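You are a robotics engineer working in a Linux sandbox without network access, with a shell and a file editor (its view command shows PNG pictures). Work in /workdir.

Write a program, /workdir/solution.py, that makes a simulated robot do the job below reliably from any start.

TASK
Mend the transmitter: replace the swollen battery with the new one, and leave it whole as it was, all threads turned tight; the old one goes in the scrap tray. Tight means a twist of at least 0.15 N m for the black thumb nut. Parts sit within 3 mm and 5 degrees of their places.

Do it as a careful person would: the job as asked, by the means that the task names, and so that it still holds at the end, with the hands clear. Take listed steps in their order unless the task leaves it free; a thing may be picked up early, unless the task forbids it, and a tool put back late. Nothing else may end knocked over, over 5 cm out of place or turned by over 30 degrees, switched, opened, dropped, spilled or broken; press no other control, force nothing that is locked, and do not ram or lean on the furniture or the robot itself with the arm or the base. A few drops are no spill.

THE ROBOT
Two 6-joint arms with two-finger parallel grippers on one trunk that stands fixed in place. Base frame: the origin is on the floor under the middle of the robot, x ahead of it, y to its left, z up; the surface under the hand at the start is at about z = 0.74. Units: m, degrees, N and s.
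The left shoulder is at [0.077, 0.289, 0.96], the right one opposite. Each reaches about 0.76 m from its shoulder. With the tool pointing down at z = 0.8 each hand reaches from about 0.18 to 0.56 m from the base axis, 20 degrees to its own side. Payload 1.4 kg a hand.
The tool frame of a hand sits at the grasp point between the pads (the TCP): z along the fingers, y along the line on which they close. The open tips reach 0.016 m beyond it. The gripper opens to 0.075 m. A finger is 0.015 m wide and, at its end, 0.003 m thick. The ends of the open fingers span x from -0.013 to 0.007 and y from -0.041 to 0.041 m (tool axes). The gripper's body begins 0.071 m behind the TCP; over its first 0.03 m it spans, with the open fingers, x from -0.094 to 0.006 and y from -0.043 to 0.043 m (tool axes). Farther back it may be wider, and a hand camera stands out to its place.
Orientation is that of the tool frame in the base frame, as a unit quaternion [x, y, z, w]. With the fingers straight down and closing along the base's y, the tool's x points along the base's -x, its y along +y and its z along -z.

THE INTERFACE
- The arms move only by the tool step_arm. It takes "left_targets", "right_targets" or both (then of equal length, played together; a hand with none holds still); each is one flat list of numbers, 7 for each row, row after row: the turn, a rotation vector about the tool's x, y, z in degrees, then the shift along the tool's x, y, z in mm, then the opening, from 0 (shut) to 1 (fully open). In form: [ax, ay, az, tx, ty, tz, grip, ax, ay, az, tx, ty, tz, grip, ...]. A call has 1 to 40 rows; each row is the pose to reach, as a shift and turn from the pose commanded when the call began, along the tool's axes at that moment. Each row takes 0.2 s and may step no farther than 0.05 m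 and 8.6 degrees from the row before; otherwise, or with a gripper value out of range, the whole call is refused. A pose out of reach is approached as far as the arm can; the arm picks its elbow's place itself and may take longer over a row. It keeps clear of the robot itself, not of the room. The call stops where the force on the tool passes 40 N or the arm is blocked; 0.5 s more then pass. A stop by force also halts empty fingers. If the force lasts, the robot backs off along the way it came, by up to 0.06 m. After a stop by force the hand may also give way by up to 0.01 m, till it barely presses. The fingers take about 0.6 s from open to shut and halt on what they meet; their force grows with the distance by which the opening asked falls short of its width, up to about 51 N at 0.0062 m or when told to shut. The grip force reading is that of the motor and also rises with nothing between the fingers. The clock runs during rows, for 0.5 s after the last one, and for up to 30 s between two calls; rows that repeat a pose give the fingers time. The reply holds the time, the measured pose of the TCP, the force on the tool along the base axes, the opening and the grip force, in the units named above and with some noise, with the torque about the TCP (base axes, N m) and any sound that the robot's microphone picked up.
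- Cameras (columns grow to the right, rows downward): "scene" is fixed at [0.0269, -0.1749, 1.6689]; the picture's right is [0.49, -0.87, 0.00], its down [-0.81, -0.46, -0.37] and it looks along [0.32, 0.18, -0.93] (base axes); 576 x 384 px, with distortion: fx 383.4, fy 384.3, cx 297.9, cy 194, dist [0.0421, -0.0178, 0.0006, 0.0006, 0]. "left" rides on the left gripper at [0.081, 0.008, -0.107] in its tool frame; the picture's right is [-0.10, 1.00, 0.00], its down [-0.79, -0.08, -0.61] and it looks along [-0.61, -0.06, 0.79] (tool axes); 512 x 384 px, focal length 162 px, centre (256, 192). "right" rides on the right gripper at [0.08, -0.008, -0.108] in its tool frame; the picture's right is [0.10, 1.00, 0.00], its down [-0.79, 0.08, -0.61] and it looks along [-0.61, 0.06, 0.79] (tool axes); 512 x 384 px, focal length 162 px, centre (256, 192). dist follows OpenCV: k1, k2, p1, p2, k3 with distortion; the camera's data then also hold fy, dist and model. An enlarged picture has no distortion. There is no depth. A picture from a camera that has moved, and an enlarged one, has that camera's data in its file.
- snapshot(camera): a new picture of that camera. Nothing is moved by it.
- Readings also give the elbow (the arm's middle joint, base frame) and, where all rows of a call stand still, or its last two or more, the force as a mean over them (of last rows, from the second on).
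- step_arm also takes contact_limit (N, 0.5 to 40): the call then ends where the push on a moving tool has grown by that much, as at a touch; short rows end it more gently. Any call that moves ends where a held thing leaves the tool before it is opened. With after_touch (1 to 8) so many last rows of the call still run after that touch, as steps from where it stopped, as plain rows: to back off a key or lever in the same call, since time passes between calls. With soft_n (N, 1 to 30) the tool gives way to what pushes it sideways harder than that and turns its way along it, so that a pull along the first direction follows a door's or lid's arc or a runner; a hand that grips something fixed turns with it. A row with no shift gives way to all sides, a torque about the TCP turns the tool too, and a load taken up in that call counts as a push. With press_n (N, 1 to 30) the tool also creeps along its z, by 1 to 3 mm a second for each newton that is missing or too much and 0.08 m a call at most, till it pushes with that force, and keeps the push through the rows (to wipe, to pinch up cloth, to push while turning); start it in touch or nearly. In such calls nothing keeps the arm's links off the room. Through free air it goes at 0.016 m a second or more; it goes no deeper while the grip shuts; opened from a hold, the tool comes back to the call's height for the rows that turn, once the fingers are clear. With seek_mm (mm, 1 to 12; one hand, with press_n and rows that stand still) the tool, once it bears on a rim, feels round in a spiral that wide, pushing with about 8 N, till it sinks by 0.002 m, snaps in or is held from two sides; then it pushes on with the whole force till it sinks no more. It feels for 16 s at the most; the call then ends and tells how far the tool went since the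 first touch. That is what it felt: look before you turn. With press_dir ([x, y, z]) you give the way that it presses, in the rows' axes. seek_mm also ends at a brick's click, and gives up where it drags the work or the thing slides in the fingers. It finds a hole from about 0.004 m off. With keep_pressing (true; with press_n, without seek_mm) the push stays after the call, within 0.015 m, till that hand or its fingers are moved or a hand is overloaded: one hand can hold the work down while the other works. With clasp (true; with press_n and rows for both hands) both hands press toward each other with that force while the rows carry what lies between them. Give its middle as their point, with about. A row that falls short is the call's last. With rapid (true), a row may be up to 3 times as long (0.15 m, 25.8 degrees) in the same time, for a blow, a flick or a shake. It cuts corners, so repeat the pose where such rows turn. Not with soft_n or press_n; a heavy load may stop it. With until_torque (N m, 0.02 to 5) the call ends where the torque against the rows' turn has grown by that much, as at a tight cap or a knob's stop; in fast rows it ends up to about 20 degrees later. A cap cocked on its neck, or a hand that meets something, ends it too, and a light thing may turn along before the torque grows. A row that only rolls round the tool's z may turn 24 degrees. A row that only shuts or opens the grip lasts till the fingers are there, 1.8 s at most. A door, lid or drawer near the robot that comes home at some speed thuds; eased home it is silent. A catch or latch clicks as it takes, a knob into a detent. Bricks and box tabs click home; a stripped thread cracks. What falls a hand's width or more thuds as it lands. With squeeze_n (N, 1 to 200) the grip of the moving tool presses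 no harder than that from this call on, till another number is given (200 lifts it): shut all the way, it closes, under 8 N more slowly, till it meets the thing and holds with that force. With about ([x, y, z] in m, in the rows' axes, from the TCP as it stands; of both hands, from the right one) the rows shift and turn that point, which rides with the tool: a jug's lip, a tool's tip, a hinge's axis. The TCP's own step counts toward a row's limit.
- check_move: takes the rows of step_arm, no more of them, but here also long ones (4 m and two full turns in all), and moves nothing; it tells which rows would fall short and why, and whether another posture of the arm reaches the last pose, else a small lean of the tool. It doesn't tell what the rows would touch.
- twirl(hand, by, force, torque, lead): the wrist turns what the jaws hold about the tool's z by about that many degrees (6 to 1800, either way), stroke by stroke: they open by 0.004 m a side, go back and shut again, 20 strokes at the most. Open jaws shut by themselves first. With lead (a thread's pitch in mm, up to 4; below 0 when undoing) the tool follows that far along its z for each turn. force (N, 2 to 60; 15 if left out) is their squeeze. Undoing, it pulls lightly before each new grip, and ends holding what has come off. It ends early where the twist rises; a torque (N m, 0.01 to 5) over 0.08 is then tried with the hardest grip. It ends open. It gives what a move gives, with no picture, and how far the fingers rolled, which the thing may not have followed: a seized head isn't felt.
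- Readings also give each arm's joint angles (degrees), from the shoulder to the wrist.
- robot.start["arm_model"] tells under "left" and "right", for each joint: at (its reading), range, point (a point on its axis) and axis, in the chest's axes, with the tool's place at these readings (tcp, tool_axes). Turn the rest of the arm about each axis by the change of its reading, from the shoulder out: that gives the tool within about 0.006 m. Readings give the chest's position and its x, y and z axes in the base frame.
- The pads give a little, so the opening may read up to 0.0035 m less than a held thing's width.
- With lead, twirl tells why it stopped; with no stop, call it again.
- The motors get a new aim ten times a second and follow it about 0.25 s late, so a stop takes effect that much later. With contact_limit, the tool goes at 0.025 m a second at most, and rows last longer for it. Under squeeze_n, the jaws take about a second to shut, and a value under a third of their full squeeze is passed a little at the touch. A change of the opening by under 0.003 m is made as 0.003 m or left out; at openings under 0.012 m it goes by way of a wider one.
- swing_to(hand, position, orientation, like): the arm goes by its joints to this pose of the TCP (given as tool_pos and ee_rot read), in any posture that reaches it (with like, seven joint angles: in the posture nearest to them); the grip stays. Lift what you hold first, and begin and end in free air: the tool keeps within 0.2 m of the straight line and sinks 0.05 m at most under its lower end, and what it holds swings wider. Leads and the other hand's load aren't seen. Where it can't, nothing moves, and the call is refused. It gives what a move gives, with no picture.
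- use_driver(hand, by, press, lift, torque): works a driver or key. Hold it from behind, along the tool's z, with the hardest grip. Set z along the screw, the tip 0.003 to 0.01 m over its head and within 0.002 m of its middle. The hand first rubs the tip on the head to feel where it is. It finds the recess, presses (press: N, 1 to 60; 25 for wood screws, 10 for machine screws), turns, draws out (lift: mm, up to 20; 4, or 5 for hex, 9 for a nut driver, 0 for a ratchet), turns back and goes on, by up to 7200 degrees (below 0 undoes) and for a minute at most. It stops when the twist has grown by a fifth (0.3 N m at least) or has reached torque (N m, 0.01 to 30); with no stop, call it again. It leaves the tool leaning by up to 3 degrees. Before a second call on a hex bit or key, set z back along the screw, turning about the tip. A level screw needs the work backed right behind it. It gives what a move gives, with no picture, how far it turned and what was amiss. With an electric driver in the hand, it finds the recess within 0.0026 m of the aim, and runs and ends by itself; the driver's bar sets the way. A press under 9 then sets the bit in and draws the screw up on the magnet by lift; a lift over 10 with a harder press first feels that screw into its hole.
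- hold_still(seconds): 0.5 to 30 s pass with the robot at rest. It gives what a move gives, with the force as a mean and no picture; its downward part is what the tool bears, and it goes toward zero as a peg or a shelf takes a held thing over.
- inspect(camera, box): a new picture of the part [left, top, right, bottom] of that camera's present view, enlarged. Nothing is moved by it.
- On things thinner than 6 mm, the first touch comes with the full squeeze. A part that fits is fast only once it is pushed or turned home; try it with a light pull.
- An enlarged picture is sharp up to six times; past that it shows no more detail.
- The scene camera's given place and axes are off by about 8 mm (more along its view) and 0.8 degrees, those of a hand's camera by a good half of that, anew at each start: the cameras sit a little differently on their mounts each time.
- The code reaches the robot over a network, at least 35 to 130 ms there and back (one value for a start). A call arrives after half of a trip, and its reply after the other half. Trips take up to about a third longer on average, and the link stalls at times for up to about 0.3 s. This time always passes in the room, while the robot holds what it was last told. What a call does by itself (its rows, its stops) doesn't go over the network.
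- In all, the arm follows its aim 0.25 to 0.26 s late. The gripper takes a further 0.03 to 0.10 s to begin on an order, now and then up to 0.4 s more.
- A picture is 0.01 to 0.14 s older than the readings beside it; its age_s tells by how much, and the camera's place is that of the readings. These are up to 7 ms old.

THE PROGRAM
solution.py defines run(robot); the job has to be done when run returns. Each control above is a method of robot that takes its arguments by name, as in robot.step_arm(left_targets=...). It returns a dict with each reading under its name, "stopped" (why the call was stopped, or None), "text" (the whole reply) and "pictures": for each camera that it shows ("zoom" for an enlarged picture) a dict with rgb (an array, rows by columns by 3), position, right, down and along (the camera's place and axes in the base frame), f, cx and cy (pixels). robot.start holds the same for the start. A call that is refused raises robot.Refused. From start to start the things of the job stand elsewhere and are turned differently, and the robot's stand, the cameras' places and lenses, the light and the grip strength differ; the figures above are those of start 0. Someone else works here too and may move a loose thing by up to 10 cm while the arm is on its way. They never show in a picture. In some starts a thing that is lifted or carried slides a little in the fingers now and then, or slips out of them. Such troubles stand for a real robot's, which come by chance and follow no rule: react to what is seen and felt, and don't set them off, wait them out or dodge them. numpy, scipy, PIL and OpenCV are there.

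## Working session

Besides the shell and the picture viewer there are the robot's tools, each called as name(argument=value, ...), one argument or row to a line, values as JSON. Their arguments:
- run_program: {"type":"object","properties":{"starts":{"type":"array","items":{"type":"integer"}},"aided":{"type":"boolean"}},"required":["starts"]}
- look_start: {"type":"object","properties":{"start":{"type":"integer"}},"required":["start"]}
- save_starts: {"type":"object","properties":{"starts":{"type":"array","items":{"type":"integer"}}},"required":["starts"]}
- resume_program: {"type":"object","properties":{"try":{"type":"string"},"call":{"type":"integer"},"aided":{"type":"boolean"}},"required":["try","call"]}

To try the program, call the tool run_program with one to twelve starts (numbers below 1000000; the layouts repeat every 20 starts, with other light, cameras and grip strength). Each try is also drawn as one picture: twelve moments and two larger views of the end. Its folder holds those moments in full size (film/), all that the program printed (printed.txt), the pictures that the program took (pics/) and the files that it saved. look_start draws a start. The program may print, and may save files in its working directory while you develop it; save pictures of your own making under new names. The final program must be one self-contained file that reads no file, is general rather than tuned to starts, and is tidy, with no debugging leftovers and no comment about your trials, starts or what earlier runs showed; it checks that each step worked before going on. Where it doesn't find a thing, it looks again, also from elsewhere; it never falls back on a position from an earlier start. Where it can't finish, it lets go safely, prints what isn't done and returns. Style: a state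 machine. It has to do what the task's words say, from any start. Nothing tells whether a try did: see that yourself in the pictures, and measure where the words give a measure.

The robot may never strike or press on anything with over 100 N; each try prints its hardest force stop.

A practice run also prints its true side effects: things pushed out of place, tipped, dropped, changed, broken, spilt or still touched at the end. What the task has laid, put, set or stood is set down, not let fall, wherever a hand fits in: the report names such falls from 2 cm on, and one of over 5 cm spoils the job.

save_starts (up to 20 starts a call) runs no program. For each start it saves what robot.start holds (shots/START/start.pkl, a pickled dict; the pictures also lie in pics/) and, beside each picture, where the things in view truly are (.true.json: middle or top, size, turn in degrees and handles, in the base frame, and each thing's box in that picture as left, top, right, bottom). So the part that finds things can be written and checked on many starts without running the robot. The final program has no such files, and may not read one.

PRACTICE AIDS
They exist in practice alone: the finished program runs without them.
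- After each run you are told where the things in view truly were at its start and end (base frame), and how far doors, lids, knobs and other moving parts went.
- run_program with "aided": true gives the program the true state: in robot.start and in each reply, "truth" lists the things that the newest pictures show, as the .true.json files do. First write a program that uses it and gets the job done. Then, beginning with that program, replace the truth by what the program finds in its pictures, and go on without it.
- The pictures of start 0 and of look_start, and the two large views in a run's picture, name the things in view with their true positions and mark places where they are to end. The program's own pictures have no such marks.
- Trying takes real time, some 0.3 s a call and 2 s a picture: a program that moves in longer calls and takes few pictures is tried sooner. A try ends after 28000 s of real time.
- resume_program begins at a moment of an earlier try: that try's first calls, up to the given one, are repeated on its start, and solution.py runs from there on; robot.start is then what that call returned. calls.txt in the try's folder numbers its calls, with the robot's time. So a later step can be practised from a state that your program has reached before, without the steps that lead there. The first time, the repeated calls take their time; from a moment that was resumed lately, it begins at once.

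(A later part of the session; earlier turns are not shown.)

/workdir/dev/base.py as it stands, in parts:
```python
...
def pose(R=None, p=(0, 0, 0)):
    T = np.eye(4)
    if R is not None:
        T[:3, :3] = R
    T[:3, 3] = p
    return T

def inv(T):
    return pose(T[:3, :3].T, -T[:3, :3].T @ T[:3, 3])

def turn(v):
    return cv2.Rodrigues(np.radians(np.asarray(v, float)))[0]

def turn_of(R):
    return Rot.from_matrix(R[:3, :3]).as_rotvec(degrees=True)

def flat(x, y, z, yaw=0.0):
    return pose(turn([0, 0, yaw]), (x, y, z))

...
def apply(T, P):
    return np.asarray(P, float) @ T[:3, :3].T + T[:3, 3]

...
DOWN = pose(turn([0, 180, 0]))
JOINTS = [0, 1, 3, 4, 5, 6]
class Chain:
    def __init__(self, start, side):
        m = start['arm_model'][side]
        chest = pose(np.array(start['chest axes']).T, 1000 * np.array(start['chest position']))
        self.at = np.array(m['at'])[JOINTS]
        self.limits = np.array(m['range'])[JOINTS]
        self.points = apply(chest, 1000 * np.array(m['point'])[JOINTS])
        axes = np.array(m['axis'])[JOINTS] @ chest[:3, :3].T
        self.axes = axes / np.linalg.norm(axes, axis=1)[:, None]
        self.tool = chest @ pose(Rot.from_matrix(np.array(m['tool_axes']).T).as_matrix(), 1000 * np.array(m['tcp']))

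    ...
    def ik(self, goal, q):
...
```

View /workdir/m.png

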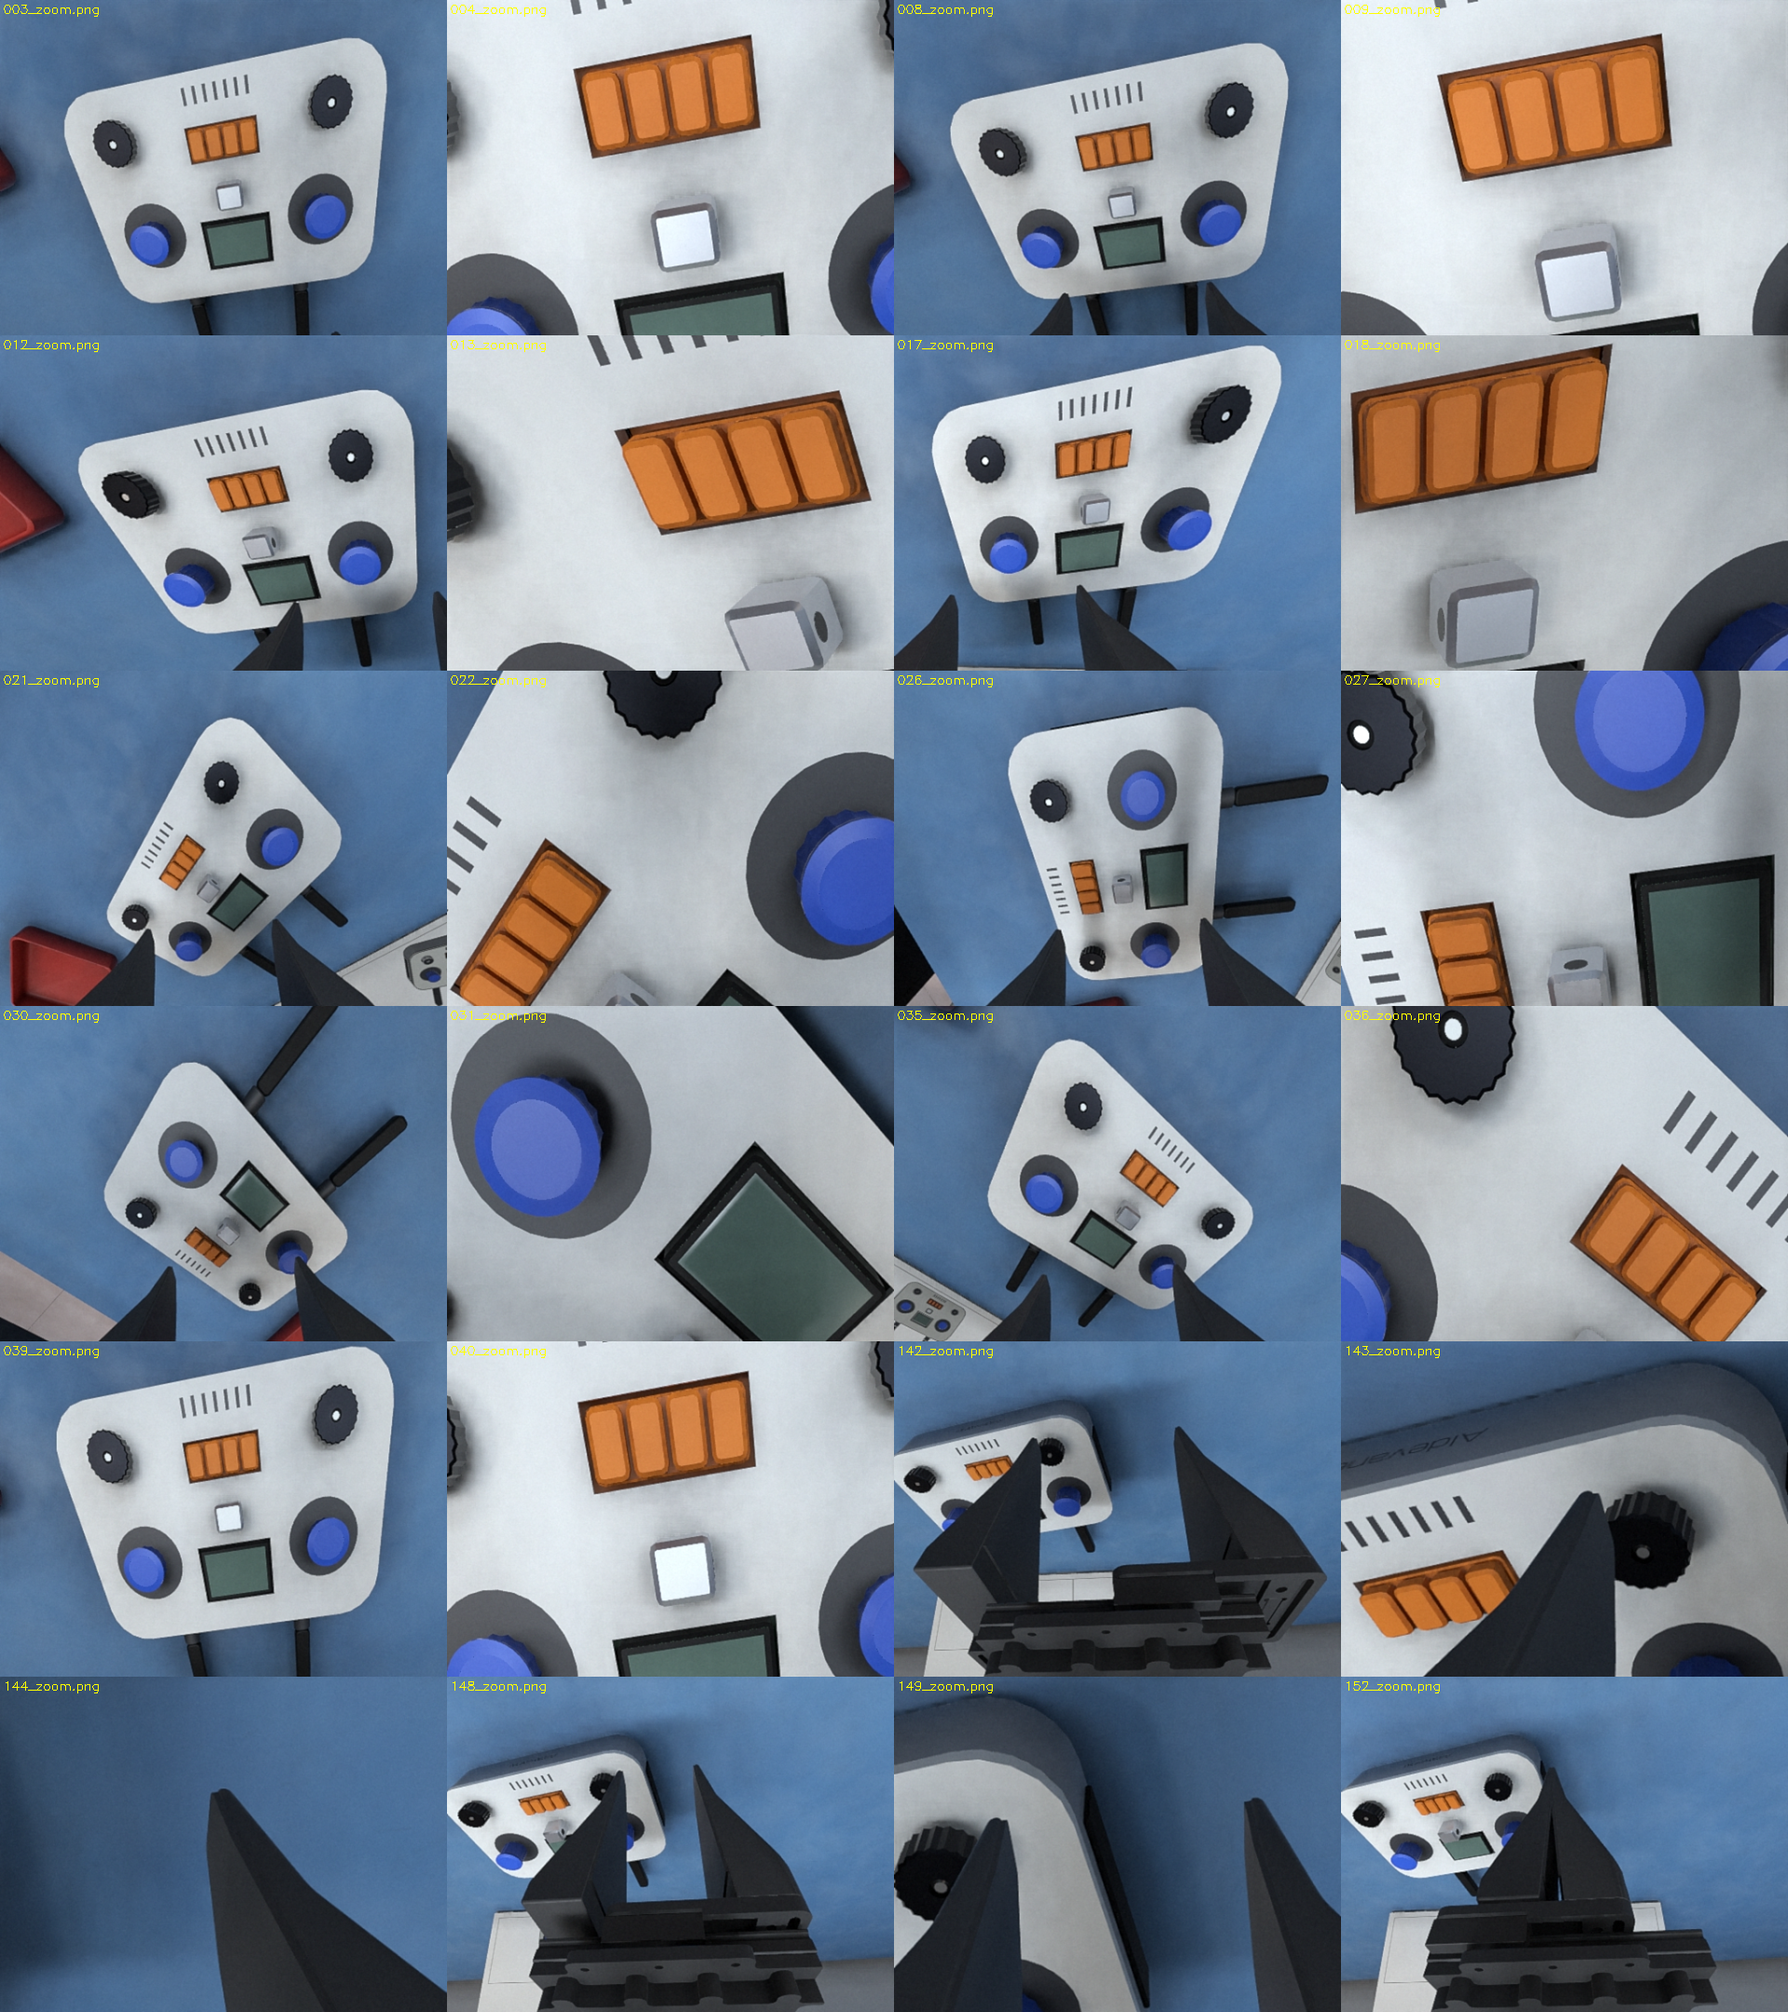

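```bash
cd /workdir; cat > dev/vis.py <<'EOF'
from base import *
from scipy.spatial import ConvexHull

class View:
    def __init__(self, pic):
        self.rgb = pic['rgb']
        self.f = np.array([pic['f'], pic.get('fy', pic['f'])])
        self.c = np.array([pic['cx'], pic['cy']]) - 0.5
        R = Rot.from_matrix(np.array([pic['right'], pic['down'], pic['along']]).T).as_matrix()
        self.told = pose(R, 1000 * np.array(pic['position']))
        self.size = np.array(self.rgb.shape[1::-1])
        self.blurs = {}

    def smooth(self, sigma):
        if sigma not in self.blurs:
            self.blurs[sigma] = cv2.GaussianBlur(self.rgb.astype(np.float32), (0, 0), sigma)
        return self.blurs[sigma]

    def project(self, P):
        return P[..., :2] / np.maximum(P[..., 2:], 1.0) * self.f + self.c

    def rays(self, uv):
        d = (np.asarray(uv, float) - self.c) / self.f
        return np.concatenate([d, np.ones_like(d[..., :1])], -1)

def sample(image, uv):
    uv = uv.astype(np.float32)
    return cv2.remap(image, uv[..., 0], uv[..., 1], cv2.INTER_LINEAR, borderMode=cv2.BORDER_REPLICATE)

def box(x, y, w, h, r=0.0, n=5):
    if not r:
        return np.array([[-w, -h], [w, -h], [w, h], [-w, h]]) / 2 + (x, y)
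    out = []
    for k, (sx, sy) in enumerate([(1, 1), (-1, 1), (-1, -1), (1, -1)]):
        a = np.radians(90 * k + np.linspace(0, 90, n + 1))
        out += list(np.c_[x + sx * (w / 2 - r) + r * np.cos(a), y + sy * (h / 2 - r) + r * np.sin(a)])
    return np.array(out)

def disc(x, y, r, n=24):
    a = np.arange(n) * 2 * np.pi / n
    return np.c_[x + r * np.cos(a), y + r * np.sin(a)]

def at_height(outline, z):
    return np.c_[outline, np.full(len(outline), z)]

def solid(points):
    return np.unique(ConvexHull(points).equations.round(4), axis=0)

def prism(outline, z0, z1):
    return solid(np.vstack([at_height(outline, z0), at_height(outline, z1)]))

def hidden(planes, eye, P):
    """Whether the convex solid lies between the eye and each point."""
    start, slope = P @ planes[:, :3].T + planes[:, 3] + 0.15, (eye - P) @ planes[:, :3].T
    with np.errstate(divide='ignore', invalid='ignore'):
        t = -start / slope
    enter = np.where(slope < 0, t, 0.0).max(1).clip(0)
    leave = np.where(slope > 0, t, 1.0).min(1).clip(None, 1)
    return enter < leave

COUNTS={}
class Shape:
    def __init__(self):
        self.P, self.T, self.W = np.zeros((3, 0, 3))
        self.solids = []
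        self.tag=[]

    def edge(self, line, contrast, step=3.0, closed=True, tag=''):
        ends = np.roll(line, -1, 0)
        for j,(a, b) in enumerate(zip(line, ends) if closed else zip(line[:-1], ends)):
            length = np.linalg.norm(b - a)
            n = COUNTS.setdefault((tag,j),max(1, int(round(length / step)))) if tag else max(1, int(round(length / step)))
            self.P = np.vstack([self.P, a + (b - a) * (np.arange(n)[:, None] + 0.5) / n])
            self.T = np.vstack([self.T, np.tile((b - a) / length, (n, 1))])
            self.W = np.vstack([self.W, np.tile(contrast, (n, 1))])
            self.tag+=[tag]*n
        return self

    def loop(self, outline, z, contrast, step=3.0, tag=''):
        return self.edge(at_height(outline, z), contrast, step, tag=tag)

    def block(self, outline, z0, z1):
        self.solids.append(prism(outline, z0, z1))
        return self

LIGHT = np.array([1, 1, 1]) / 3.0
WHITE = np.array([0.7, 0.3, 0.0])
BLUE = np.array([-0.5, -0.5, 1.0])
ORANGE = np.array([1.0, 0.0, -1.0])
GREEN = np.array([-0.5, 1.0, -0.5])

def outline_in(view, shape, T, covers=()):
    """Visible edge points: their indices, pixels and inward normals."""
    P = apply(T, shape.P)
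    uv = view.project(P)
    ok = (P[:, 2] > 20) & (uv > 3).all(1) & (uv < view.size - 4).all(1)
    for solids, S in [(shape.solids, T)] + list(covers):
        back = inv(S)
        for planes in solids:
            i = np.flatnonzero(ok)
            ok[i] = ~hidden(planes, back[:3, 3], apply(back, P[i]))
    along = view.project(P + 0.1 * shape.T @ T[:3, :3].T) - uv
    normal = np.c_[along[:, 1], -along[:, 0]] / (np.linalg.norm(along, axis=1)[:, None] + 1e-9)
    i = np.flatnonzero(ok)
    return i, uv[i], normal[i]

def match(view, uv, normal, W, reach):
    """Offset along each normal to the nearest good edge, and its strength."""
    step = 0.5 if reach <= 8 else 1.0
    s = np.arange(-reach - 2 * step, reach + 2.01 * step, step)
    colours = sample(view.smooth(0.7 if reach <= 8 else 1.2), uv[:, None] + s[None, :, None] * normal[:, None])
    level = np.einsum('nsc,nc->ns', colours, W)
    rise = (level[:, 2:] - level[:, :-2]) / (2 * step)
    a, b, c = rise[:, :-2], rise[:, 1:-1], rise[:, 2:]
    s = s[2:-2]
    merit = np.where((b >= a) & (b > c) & (b > 0), np.sqrt(b.clip(0)) * np.exp(-0.5 * (s / (0.7 * reach)) ** 2), 0)
    k = merit.argmax(1); n = np.arange(len(k))
    a, b, c = a[n, k], b[n, k], c[n, k]
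    offset = s[k] + step * 0.5 * (a - c) / np.minimum(a - 2 * b + c, -1e-6)
    return offset.clip(-reach, reach), np.where(merit[n, k] > 0, b, 0)

def fit(view, shape, T, covers=(), reaches=(14, 10, 7, 5, 3, 3), prior=None):
    T = T.copy()
    for reach in reaches:
        i, uv, normal = outline_in(view, shape, T, covers)
        if len(i) < 8:
            return T, 0.0
        offset, strength = match(view, uv, normal, shape.W[i], reach)
        found = uv + offset[:, None] * normal
        trust = (strength / 5).clip(0, 1) ** 2
        for _ in range(5):
            P = apply(T, shape.P[i])
            e = ((found - view.project(P)) * normal).sum(1)
            g = np.c_[normal * view.f, -(normal * view.f * P[:, :2]).sum(1) / P[:, 2]] / P[:, 2:] @ T[:3, :3]
            J = np.c_[g, np.cross(shape.P[i], g) * np.pi / 180]
            w = trust / (1 + (e / (0.25 * reach)) ** 2) ** 2
            H, b = J.T @ (J * w[:, None]) + 1e-3 * np.eye(6), J.T @ (w * e)
            if prior is not None:
                D = inv(T) @ prior[0]
                H, b = H + np.diag(prior[1]), b + prior[1] * np.r_[D[:3, 3], turn_of(D)]
            d = np.linalg.solve(H, b)
            T = T @ pose(turn(d[3:]), d[:3])
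    return T, float(np.mean(trust * (np.abs(e) < 1.2)))

def coarse(view, shape, T, span, yaws=(0,), covers=(), keep=1):
    """Best places of the shape within span (mm) of T in its own plane, for each turn in yaws."""
    centre = apply(T, shape.P.mean(0))
    scale = view.f[0] / centre[2]
    radius = np.linalg.norm(shape.P - shape.P.mean(0), axis=1).mean()
    step = max(1.0, min(3.0, radius / 8), 1.5/scale)
    sigma = round(max(1.0, 0.6 * step * scale), 1)
    image = view.smooth(sigma)
    gx, gy = cv2.Sobel(image, -1, 1, 0) * sigma / 8, cv2.Sobel(image, -1, 0, 1) * sigma / 8
    s = np.arange(-np.ceil(span / step), np.ceil(span / step) + 1) * step
    shifts = np.array([(x, y, 0) for x in s for y in s if np.hypot(x, y) <= span + step])
    found = []
    for yaw in yaws:
        S = T @ flat(0, 0, 0, yaw)
        i, uv, normal = outline_in(view, shape, S)
        if len(i) < 8:
            continue
        pick = np.linspace(0, len(i) - 1, min(len(i), 160)).astype(int)
        i, normal = i[pick], normal[pick]
        uv = view.project(apply(S, shape.P[i])[None] + (shifts @ S[:3, :3].T)[:, None])
        rise = np.einsum('snc,nc->sn', sample(gx, uv) * normal[:, :1] + sample(gy, uv) * normal[:, 1:], shape.W[i])
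        rise[((uv < 0) | (uv > view.size)).any(2)] = 0
        score = np.tanh(rise / 12).mean(1)
        k = score.argmax()
        found.append((score[k], S @ pose(None, shifts[k])))
    return [S for _, S in sorted(found, key=lambda f: -f[0])[:keep]]

def draw(view, items, covers=(), scale=1):
    im=cv2.resize(view.rgb[...,::-1].copy(),None,fx=scale,fy=scale,interpolation=cv2.INTER_CUBIC)
    for k,(shape,T) in enumerate(items):
        i,uv,n=outline_in(view,shape,T,covers)
        if not len(i): continue
        off,st=match(view,uv,n,shape.W[i],3)
        for p,o,s in zip(uv,off,st):
            cv2.circle(im,tuple(int(x) for x in ((p+0.5)*scale-0.5)*16),16,(0,255,0) if abs(o)<1.2 and s>3 else (0,0,255),-1,cv2.LINE_AA,4)
    return im

def topdown(view,T,z,x0,x1,y0,y1,res=4):
    X,Y=np.meshgrid(np.arange(x0,x1,1/res),np.arange(y1,y0,-1/res))
    im=sample(view.rgb,view.project(apply(T,np.dstack([X,Y,0*X+z]))))[...,::-1].copy()
    for x in range(int(np.ceil(x0/10))*10,x1,10):
        cv2.line(im,(int((x-x0)*res),0),(int((x-x0)*res),6),(0,255,255),1); cv2.putText(im,str(x),(int((x-x0)*res)-8,16),0,0.33,(0,255,255),1)
        for y in range(int(np.ceil(y0/10))*10,y1,10): cv2.circle(im,(int((x-x0)*res),int((y1-y)*res)),1,(0,255,255) if x and y else (255,0,255),-1)
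    for y in range(int(np.ceil(y0/10))*10,y1,10): cv2.putText(im,str(y),(0,int((y1-y)*res)+3),0,0.33,(0,255,255),1)
    return im
EOF
cat > dev/t1.py <<'EOF'
from vis import *
np.set_printoptions(precision=2,suppress=True,linewidth=160)
L=pickle.load(open('../runs/004_start8/log.pkl','rb'))
tr={t['name']:t for t in L['start']['truth']}
P=tr['white face plate']; TX=flat(P['centre'][0]*1000,P['centre'][1]*1000,740,P['yaw'])
sh=Shape().loop(box(0,0,190,130,22),39,WHITE)
pics=[e for e in L['log'] if e['kind']=='pic' and e['tag']=='wide']
v=View(pics[1]['pic'])
T0=inv(v.told)@TX
T=coarse(v,sh,T0,30,(-4,0,4))[0]
T,q=fit(v,sh,T,reaches=(20,14,10,7,5,3,3)); print(q, (inv(T0)@T)[:3,3],turn_of(inv(T0)@T))
cv2.imwrite('../m.png',topdown(v,T,39,-105,105,-75,75,5))
EOF
cd dev; python3 t1.py
```

```text
0.9138821419867965 [ 0.56  1.37 -0.94] [0.06 0.54 2.59]
```

View /workdir/m.png

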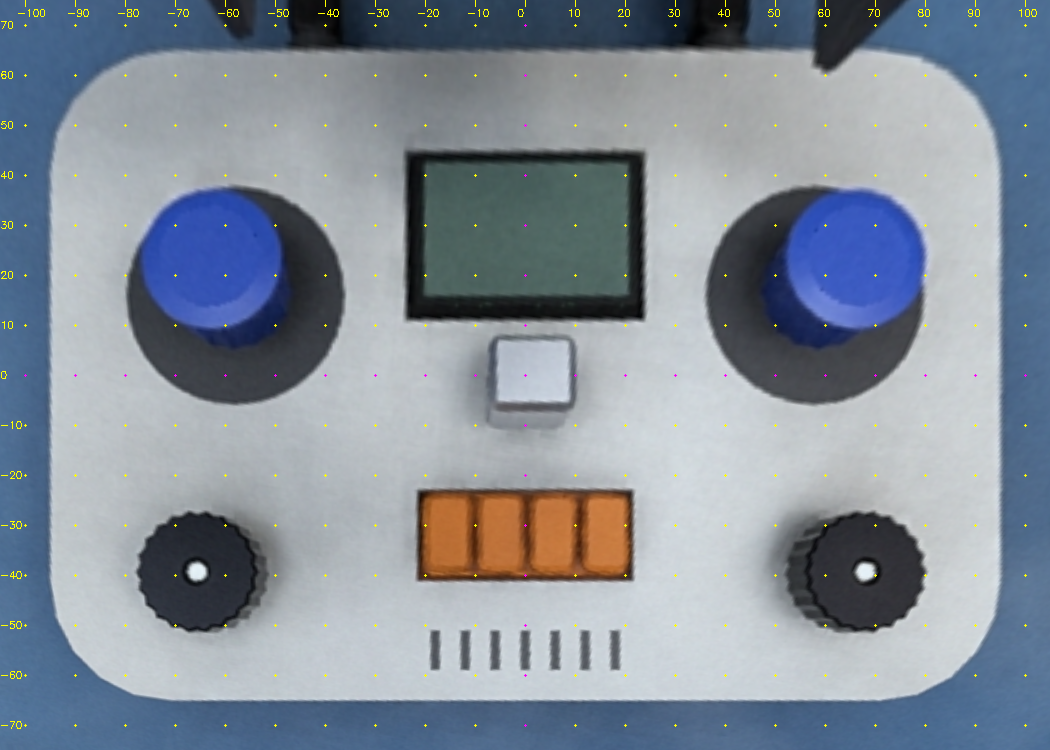

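```bash
cd /workdir/dev; cat > ba.py <<'EOF'
from vis import *
import vis
np.set_printoptions(precision=2,suppress=True,linewidth=160)
def ba(build, par, obs, free, iters=4, reach=(6,4,3,3), verbose=True):
    """obs: list of [views, T, covers]; build(par)->Shape. Fits the poses and the free parameters."""
    par=dict(par); vis.COUNTS.clear()
    for it in range(iters):
        rc=reach[min(it,len(reach)-1)]
        sh=build(par); D=[]
        for k in free:
            p=dict(par); p[k]+=0.01; D.append((build(p).P-sh.P)/0.01)
        D=np.array(D)
        n=len(free); M=[]
        for o in obs:
            m=[]
            for v in o[0]:
                i,uv,nr=outline_in(v,sh,o[1],o[2])
                if not len(i): continue
                off,st=match(v,uv,nr,sh.W[i],rc); m.append((v,i,uv+off[:,None]*nr,nr,(st/5).clip(0,1)**2))
            M.append(m)
        Pm=sh.P.copy()
        for inner in range(4):
            H=np.zeros((n+6*len(obs),)*2); b=np.zeros(len(H)); E=[]
            for a,(o,m) in enumerate(zip(obs,M)):
                T=o[1]
                for v,i,found,nr,tr in m:
                    P=apply(T,Pm[i]); e=((found-v.project(P))*nr).sum(1)
                    g=np.c_[nr*v.f,-(nr*v.f*P[:,:2]).sum(1)/P[:,2]]/P[:,2:]@T[:3,:3]
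                    J=np.c_[np.einsum('knc,nc->nk',D[:,i],g),g,np.cross(Pm[i],g)*np.pi/180]
                    w=tr/(1+(e/(0.3*rc))**2)**2
                    idx=np.r_[:n,n+6*a:n+6*a+6]
                    H[np.ix_(idx,idx)]+=J.T@(J*w[:,None]); b[idx]+=J.T@(w*e); E+=list(e[tr>0.5])
            d=np.linalg.solve(H+1e-2*np.eye(len(H)),b)
            for k,x in zip(free,d): par[k]+=x
            Pm+=np.einsum('k,knc->nc',d[:n],D)
            for a,o in enumerate(obs): x=d[n+6*a:n+6*a+6]; o[1]=o[1]@pose(turn(x[3:]),x[:3])
    sd=np.sqrt(np.diag(np.linalg.inv(H+1e-2*np.eye(len(H))))[:n])*0.5
    if verbose: print('med',np.median(np.abs(E)).round(2),' '.join(f'{k}={par[k]:.2f}({s:.2f})' for k,s in zip(free,sd)))
    return par
EOF
cat > t2.py <<'EOF'
from ba import *
def build(p):
    s=Shape().loop(box(0,0,190,p['h'],p['r'],4),39,WHITE,tag='o')
    s.loop(box(0,p['sy'],p['sw'],p['sh']),39,-LIGHT,tag='s').loop(box(0,p['ky'],p['kw'],p['kh']),39,-np.array([0,0.3,0.7]),tag='k')
    for k in range(-3,4): s.loop(box(k*p['vs'],p['vy'],p['vw'],p['vh']),39,-LIGHT,tag=f'v{k}')
    s.loop(box(0,p['ly'],p['lw'],p['lh']),p['lz'],LIGHT,tag='l').block(box(0,-3,15,14),39,p['lz']-1.5)
    for g in (-1,1):
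        s.loop(disc(g*p['dx'],p['dy'],p['dr']),39,-LIGHT,tag=f'd{g}')
        s.loop(disc(g*p['dx'],p['dy'],p['kr']),p['kz'],BLUE,tag=f'kn{g}').block(disc(g*58,16,p['kr']-.2),41,p['kz'])
        s.loop(disc(g*p['nx'],p['ny'],p['nr']),p['nz'],-LIGHT,tag=f'n{g}').block(disc(g*62,-40,11),39,p['nz'])
        s.loop(disc(g*p['nx'],p['ny'],p['tr'],8),p['tz'],LIGHT,tag=f't{g}')
    s.block(box(0,-32,40,16),39,43)
    return s
par=dict(h=130,r=26,sy=28,sw=47.6,sh=33.6,ky=-32,kw=43,kh=18,vs=6,vy=-55,vw=1.8,vh=8,ly=-3,lw=12,lh=12,lz=57,dx=58,dy=16,dr=21.7,kr=12.5,kz=57,nx=62,ny=-40,nr=11,nz=52,tr=1.8,tz=53)
obs=[];meta=[]
for st in (0,8):
    L=pickle.load(open(f'../runs/004_start{st}/log.pkl','rb'))
    tr={t['name']:t for t in L['start']['truth']}
    P=tr['white face plate']; TX=flat(P['centre'][0]*1000,P['centre'][1]*1000,740,P['yaw'])
    pics=[e for e in L['log'] if e['kind']=='pic' and e['tag'] in('wide','mid')]
    sh=build(par)
    for a,b in zip(pics[::2],pics[1::2]):
        v=View(a['pic']); T0=inv(v.told)@TX
        T=coarse(v,sh,T0,30,(-4,0,4))[0]
        T,q=fit(v,sh,T,reaches=(20,14,10,7,5,3,3))
        obs.append([[v],T,()]); meta.append((st,a,TX,L['start'],View(b['pic'])))
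par=ba(build,par,obs,list(par),6)
sh=build(par)
for o,(st,a,TX,_,v2) in zip(obs,meta):
    v=o[0][0]; C=TX@inv(o[1]); 
    tool=C@inv(v.told)@a['read']
    T2,q2=fit(v2,sh,o[1],reaches=(7,5,3))
    print(st,a['q'],'dp',tool[:3,3]-a['read'][:3,3],'drot',turn_of(tool@inv(a['read'])),'mid',(inv(o[1])@T2)[:3,3])
pickle.dump([(m[0],m[1]['q'],m[1]['read'],o[0][0].told,o[1],m[2],m[3]) for o,m in zip(obs,meta)],open('cal.pkl','wb'))
print(inv(a['read'])@v.told)
EOF
python3 t2.py
```

```text
med 0.11 h=130.09(0.02) r=23.83(0.04) sy=27.89(0.02) sw=47.80(0.03) sh=33.83(0.03) ky=-31.99(0.02) kw=43.25(0.04) kh=18.31(0.02) vs=5.99(0.01) vy=-54.98(0.02) vw=1.85(0.02) vh=7.86(0.03) ly=-2.49(0.05) lw=13.04(0.06) lh=14.11(0.08) lz=56.57(0.11) dx=57.95(0.01) dy=15.95(0.01) dr=21.92(0.01) kr=12.67(0.01) kz=57.64(0.04) nx=61.94(0.02) ny=-40.01(0.02) nr=11.16(0.01) nz=52.00(0.05) tr=1.79(0.02) tz=52.39(0.06)
0 [28.5 34.2 76.3 70.8 89.6 65.5] dp [ 0.35 -2.42  3.17] drot [-1.65 -3.98  1.92] mid [ 0.01 -0.47  0.04]
0 [29.3 36.4 85.3 58.6 89.6 66.7] dp [ 2.01 -0.95  3.73] drot [-1.74 -3.98  2.28] mid [-0.07 -0.83  0.21]
0 [ 26.1  27.6 103.9  50.1  89.6  63.7] dp [ 1.76 -1.4   3.65] drot [-1.53 -4.08  2.01] mid [-0.   -0.63  0.16]
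0 [32.3 49.9 65.2 65.6 89.5 69.7] dp [ 0.58 -1.17  3.06] drot [-1.84 -3.83  2.26] mid [ 0.71 -0.38  1.04]
0 [36.3 40.  77.1 64.3 89.5 29.8] dp [ 1.74 -6.64  1.46] drot [-1.85 -3.64  2.34] mid [ 0.33 -0.34 -0.23]
0 [ 40.7  40.   75.8  65.   89.5 -10.9] dp [ -1.22 -10.87   1.71] drot [-1.99 -3.52  2.35] mid [ 0.42 -0.02 -0.26]
0 [ 44.2  37.8  80.6  63.1  89.5 -47.4] dp [ -5.17 -13.1    2.36] drot [-2.06 -3.54  2.36] mid [-0.25  0.34  0.73]
0 [ 31.   28.3  95.6  57.7  89.5 112.9] dp [-2.6  -0.43  5.61] drot [-1.85 -4.12  2.01] mid [-0.13 -0.36 -0.37]
0 [25.9 36.5 65.8 78.5 89.6 63.7] dp [ 0.6  -2.13  3.11] drot [-1.56 -4.01  2.  ] mid [ 0.05 -0.35 -0.03]
8 [14.8 42.8 60.9 75.7 90.1 20.4] dp [-0.87 -0.3   0.53] drot [-0.51 -0.13 -2.59] mid [ 0.01 -0.39 -0.1 ]
8 [15.3 42.9 74.  62.7 90.1 21. ] dp [-1.24  0.01  0.9 ] drot [-0.48 -0.02 -2.59] mid [-0.01 -0.54  0.06]
8 [ 8.1 40.6 82.5 57.6 90.2 14.2] dp [-1.71 -2.15  0.61] drot [-0.62 -0.06 -2.79] mid [-0.64 -0.14  0.81]
8 [22.1 49.1 66.  64.2 90.  27.6] dp [-1.13 -0.19  0.27] drot [-0.4  -0.12 -2.62] mid [ 0.56 -0.4   0.74]
8 [ 21.8  36.9  81.9  62.   90.1 -16.9] dp [-1.29 -0.98  0.01] drot [-0.28  0.2  -2.76] mid [ 0.17 -0.09  0.03]
8 [ 25.2  32.5  88.9  59.4  90.1 -58.1] dp [0.22 0.34 0.27] drot [ 0.09  0.08 -2.51] mid [0.06 0.31 0.38]
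8 [ 26.3  26.1  98.4  56.1  90.1 -97.2] dp [ 0.69 -0.36  0.5 ] drot [ 0.26 -0.21 -2.49] mid [0.06 0.1  0.63]
8 [12.9 35.7 83.7 61.2 90.1 63.1] dp [-2.69 -2.97  0.35] drot [-0.57 -0.33 -2.9 ] mid [-0.25 -0.29 -0.36]
8 [14.1 49.2 42.9 86.6 90.2 20.7] dp [-0.99 -0.31  0.76] drot [-0.44 -0.05 -2.51] mid [ 0.02 -0.3  -0.07]
[[  -0.1    -0.79   -0.61   79.26]
 [   0.99   -0.08   -0.06    7.65]
 [  -0.     -0.61    0.79 -107.95]
 [   0.      0.      0.      1.  ]]
```

```bash
cd /workdir/dev; cat > t3.py <<'EOF'
from ba import *
ims=[]
for s in range(20):
    S=pickle.load(open(f'../shots/{s}/start.pkl','rb'))
    out=[]
    for side in ('left','right'):
        v=View(S['pictures'][side]); rd=pose(Rot.from_quat(S[side+'_ee_rot']).as_matrix(),1000*np.array(S[side+'_tool_pos']))
        M=inv(rd)@v.told
        out+=[M[:3,3],Rot.from_matrix(M[:3,:3]).as_euler('xyz',degrees=True)]
        if s<8: ims.append(cv2.resize(v.rgb[150:290,120:400,::-1],None,fx=1.4,fy=1.4))
    print(s,*out)
cv2.imwrite('../m.png',np.vstack([np.hstack(ims[i:i+4]) for i in range(0,16,4)]))
EOF
python3 t3.py
```

```text
0 [  80.82    7.19 -107.28] [-37.75  -0.01  95.6 ] [  80.85   -7.7  -107.99] [-37.67   0.11  84.38]
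1 [  80.38    7.49 -108.31] [-37.81  -0.03  95.53] [  79.98   -6.75 -107.61] [-37.75  -0.11  84.39]
2 [  79.05    8.14 -108.58] [-37.73  -0.03  95.67] [  79.96   -8.94 -107.9 ] [-37.75  -0.03  84.5 ]
3 [  79.77    8.33 -107.99] [-37.75  -0.12  95.54] [  79.05   -8.46 -107.87] [-37.66  -0.03  84.53]
4 [  79.23    8.02 -108.17] [-37.84  -0.07  95.66] [  79.39   -8.82 -108.04] [-37.78  -0.07  84.5 ]
5 [  79.38    7.84 -107.83] [-37.85   0.02  95.53] [  80.19   -8.49 -107.57] [-37.9    0.06  84.36]
6 [  80.62    7.57 -108.16] [-37.76   0.04  95.59] [  80.2   -6.9 -107.7] [-37.73   0.11  84.46]
7 [  80.34    7.64 -108.07] [-37.86  -0.11  95.6 ] [  80.49   -7.38 -107.38] [-37.87  -0.08  84.32]
8 [  79.38    8.16 -108.  ] [-37.77   0.05  95.7 ] [  79.29   -8.28 -107.98] [-37.83   0.08  84.61]
9 [  80.32    7.4  -108.44] [-37.64   0.08  95.52] [  80.6    -7.33 -107.87] [-37.68   0.09  84.37]
10 [  79.57    7.01 -108.11] [-37.63  -0.06  95.49] [  80.72   -7.8  -107.65] [-37.65   0.01  84.43]
11 [  79.27    8.19 -108.13] [-37.68  -0.07  95.52] [  79.26   -8.63 -107.66] [-37.78   0.    84.38]
12 [  79.98    7.97 -107.89] [-37.78  -0.03  95.63] [  80.19   -7.   -107.66] [-37.72   0.02  84.45]
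13 [  79.48    8.24 -107.98] [-37.84   0.06  95.67] [  75.81   -8.18 -103.26] [-37.8   -0.03  84.47]
14 [  79.4     8.12 -108.18] [-37.78   0.13  95.69] [  79.57   -8.26 -107.91] [-37.78  -0.01  84.57]
15 [  80.39    7.59 -107.99] [-37.75   0.03  95.6 ] [  79.78   -7.38 -108.08] [-37.68   0.09  84.4 ]
16 [  80.02    8.59 -108.15] [-37.66   0.06  95.56] [  78.97   -7.65 -107.76] [-37.74   0.09  84.42]
17 [  80.2     8.09 -108.05] [-37.67  -0.09  95.63] [  79.63   -6.81 -107.58] [-37.66  -0.06  84.45]
18 [  80.39    7.61 -108.56] [-37.84   0.07  95.52] [  79.77   -6.81 -107.61] [-37.92  -0.1   84.34]
19 [  80.16    7.31 -108.3 ] [-37.72  -0.11  95.58] [  80.42   -7.39 -108.05] [-37.69  -0.01  84.31]
```

View /workdir/m.png

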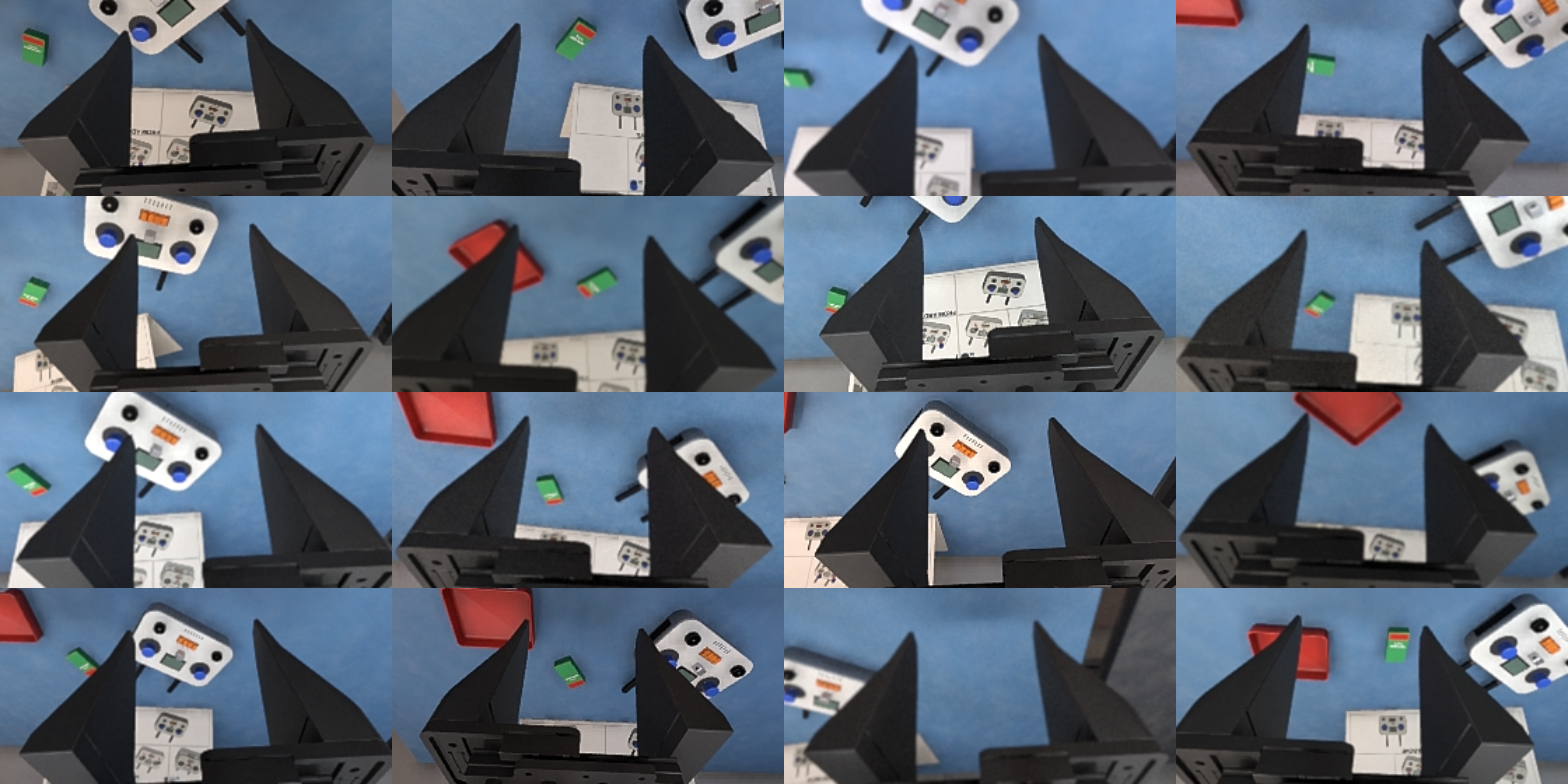

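```bash
cd /workdir; cat > dev/e2.py <<'EOF'
LOG=[]
def run(robot):
    S={'r':robot.start}
    def read(side):
        r=S['r']; return pose(Rot.from_quat(r[side+'_ee_rot']).as_matrix(),1000*np.array(r[side+'_tool_pos']))
    def shot(side,box,tag=''):
        r=robot.inspect(camera=side,box=[int(b) for b in box]); LOG.append(dict(side=side,tag=tag,pic=r['pictures']['zoom'],read=read(side),w=S['r'][side+'_grip_width'],other=read('left')))
    for g in (1,0.55,0.2):
        S['r']=robot.step_arm(left_targets=[0,0,0,0,0,0,g]*2,right_targets=[0,0,0,0,0,0,g]*2)
        for side in ('left','right'): shot(side,[170,140,342,269],'f')
    if abs(robot.start['left_tool_pos'][0]-0.3125)<0.001:
        for side,T in (('left',flat(400,60,860,0)@DOWN),('right',flat(400,-40,900,90)@DOWN@pose(turn([0,-45,0])))):
            ch=Chain(robot.start,side); print(ch.ik(T,np.array(S['r'][side+'_joint angles'])[JOINTS]))
            D=inv(read(side))@T; v=turn_of(D); t=D[:3,3]; n=16
            S['r']=robot.step_arm(**{side+'_targets':[float(x) for k in range(1,n+1) for x in list(v*k/n)+list(t*k/n)+[1 if side=='right' else 0]]})
        shot('right',[0,0,512,384],'side'); shot('right',[176,110,336,230],'side')
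    pickle.dump(dict(log=LOG),open('log.pkl','wb'))
EOF
cat dev/base.py dev/e2.py > solution.py
```

```text
(no output)
```

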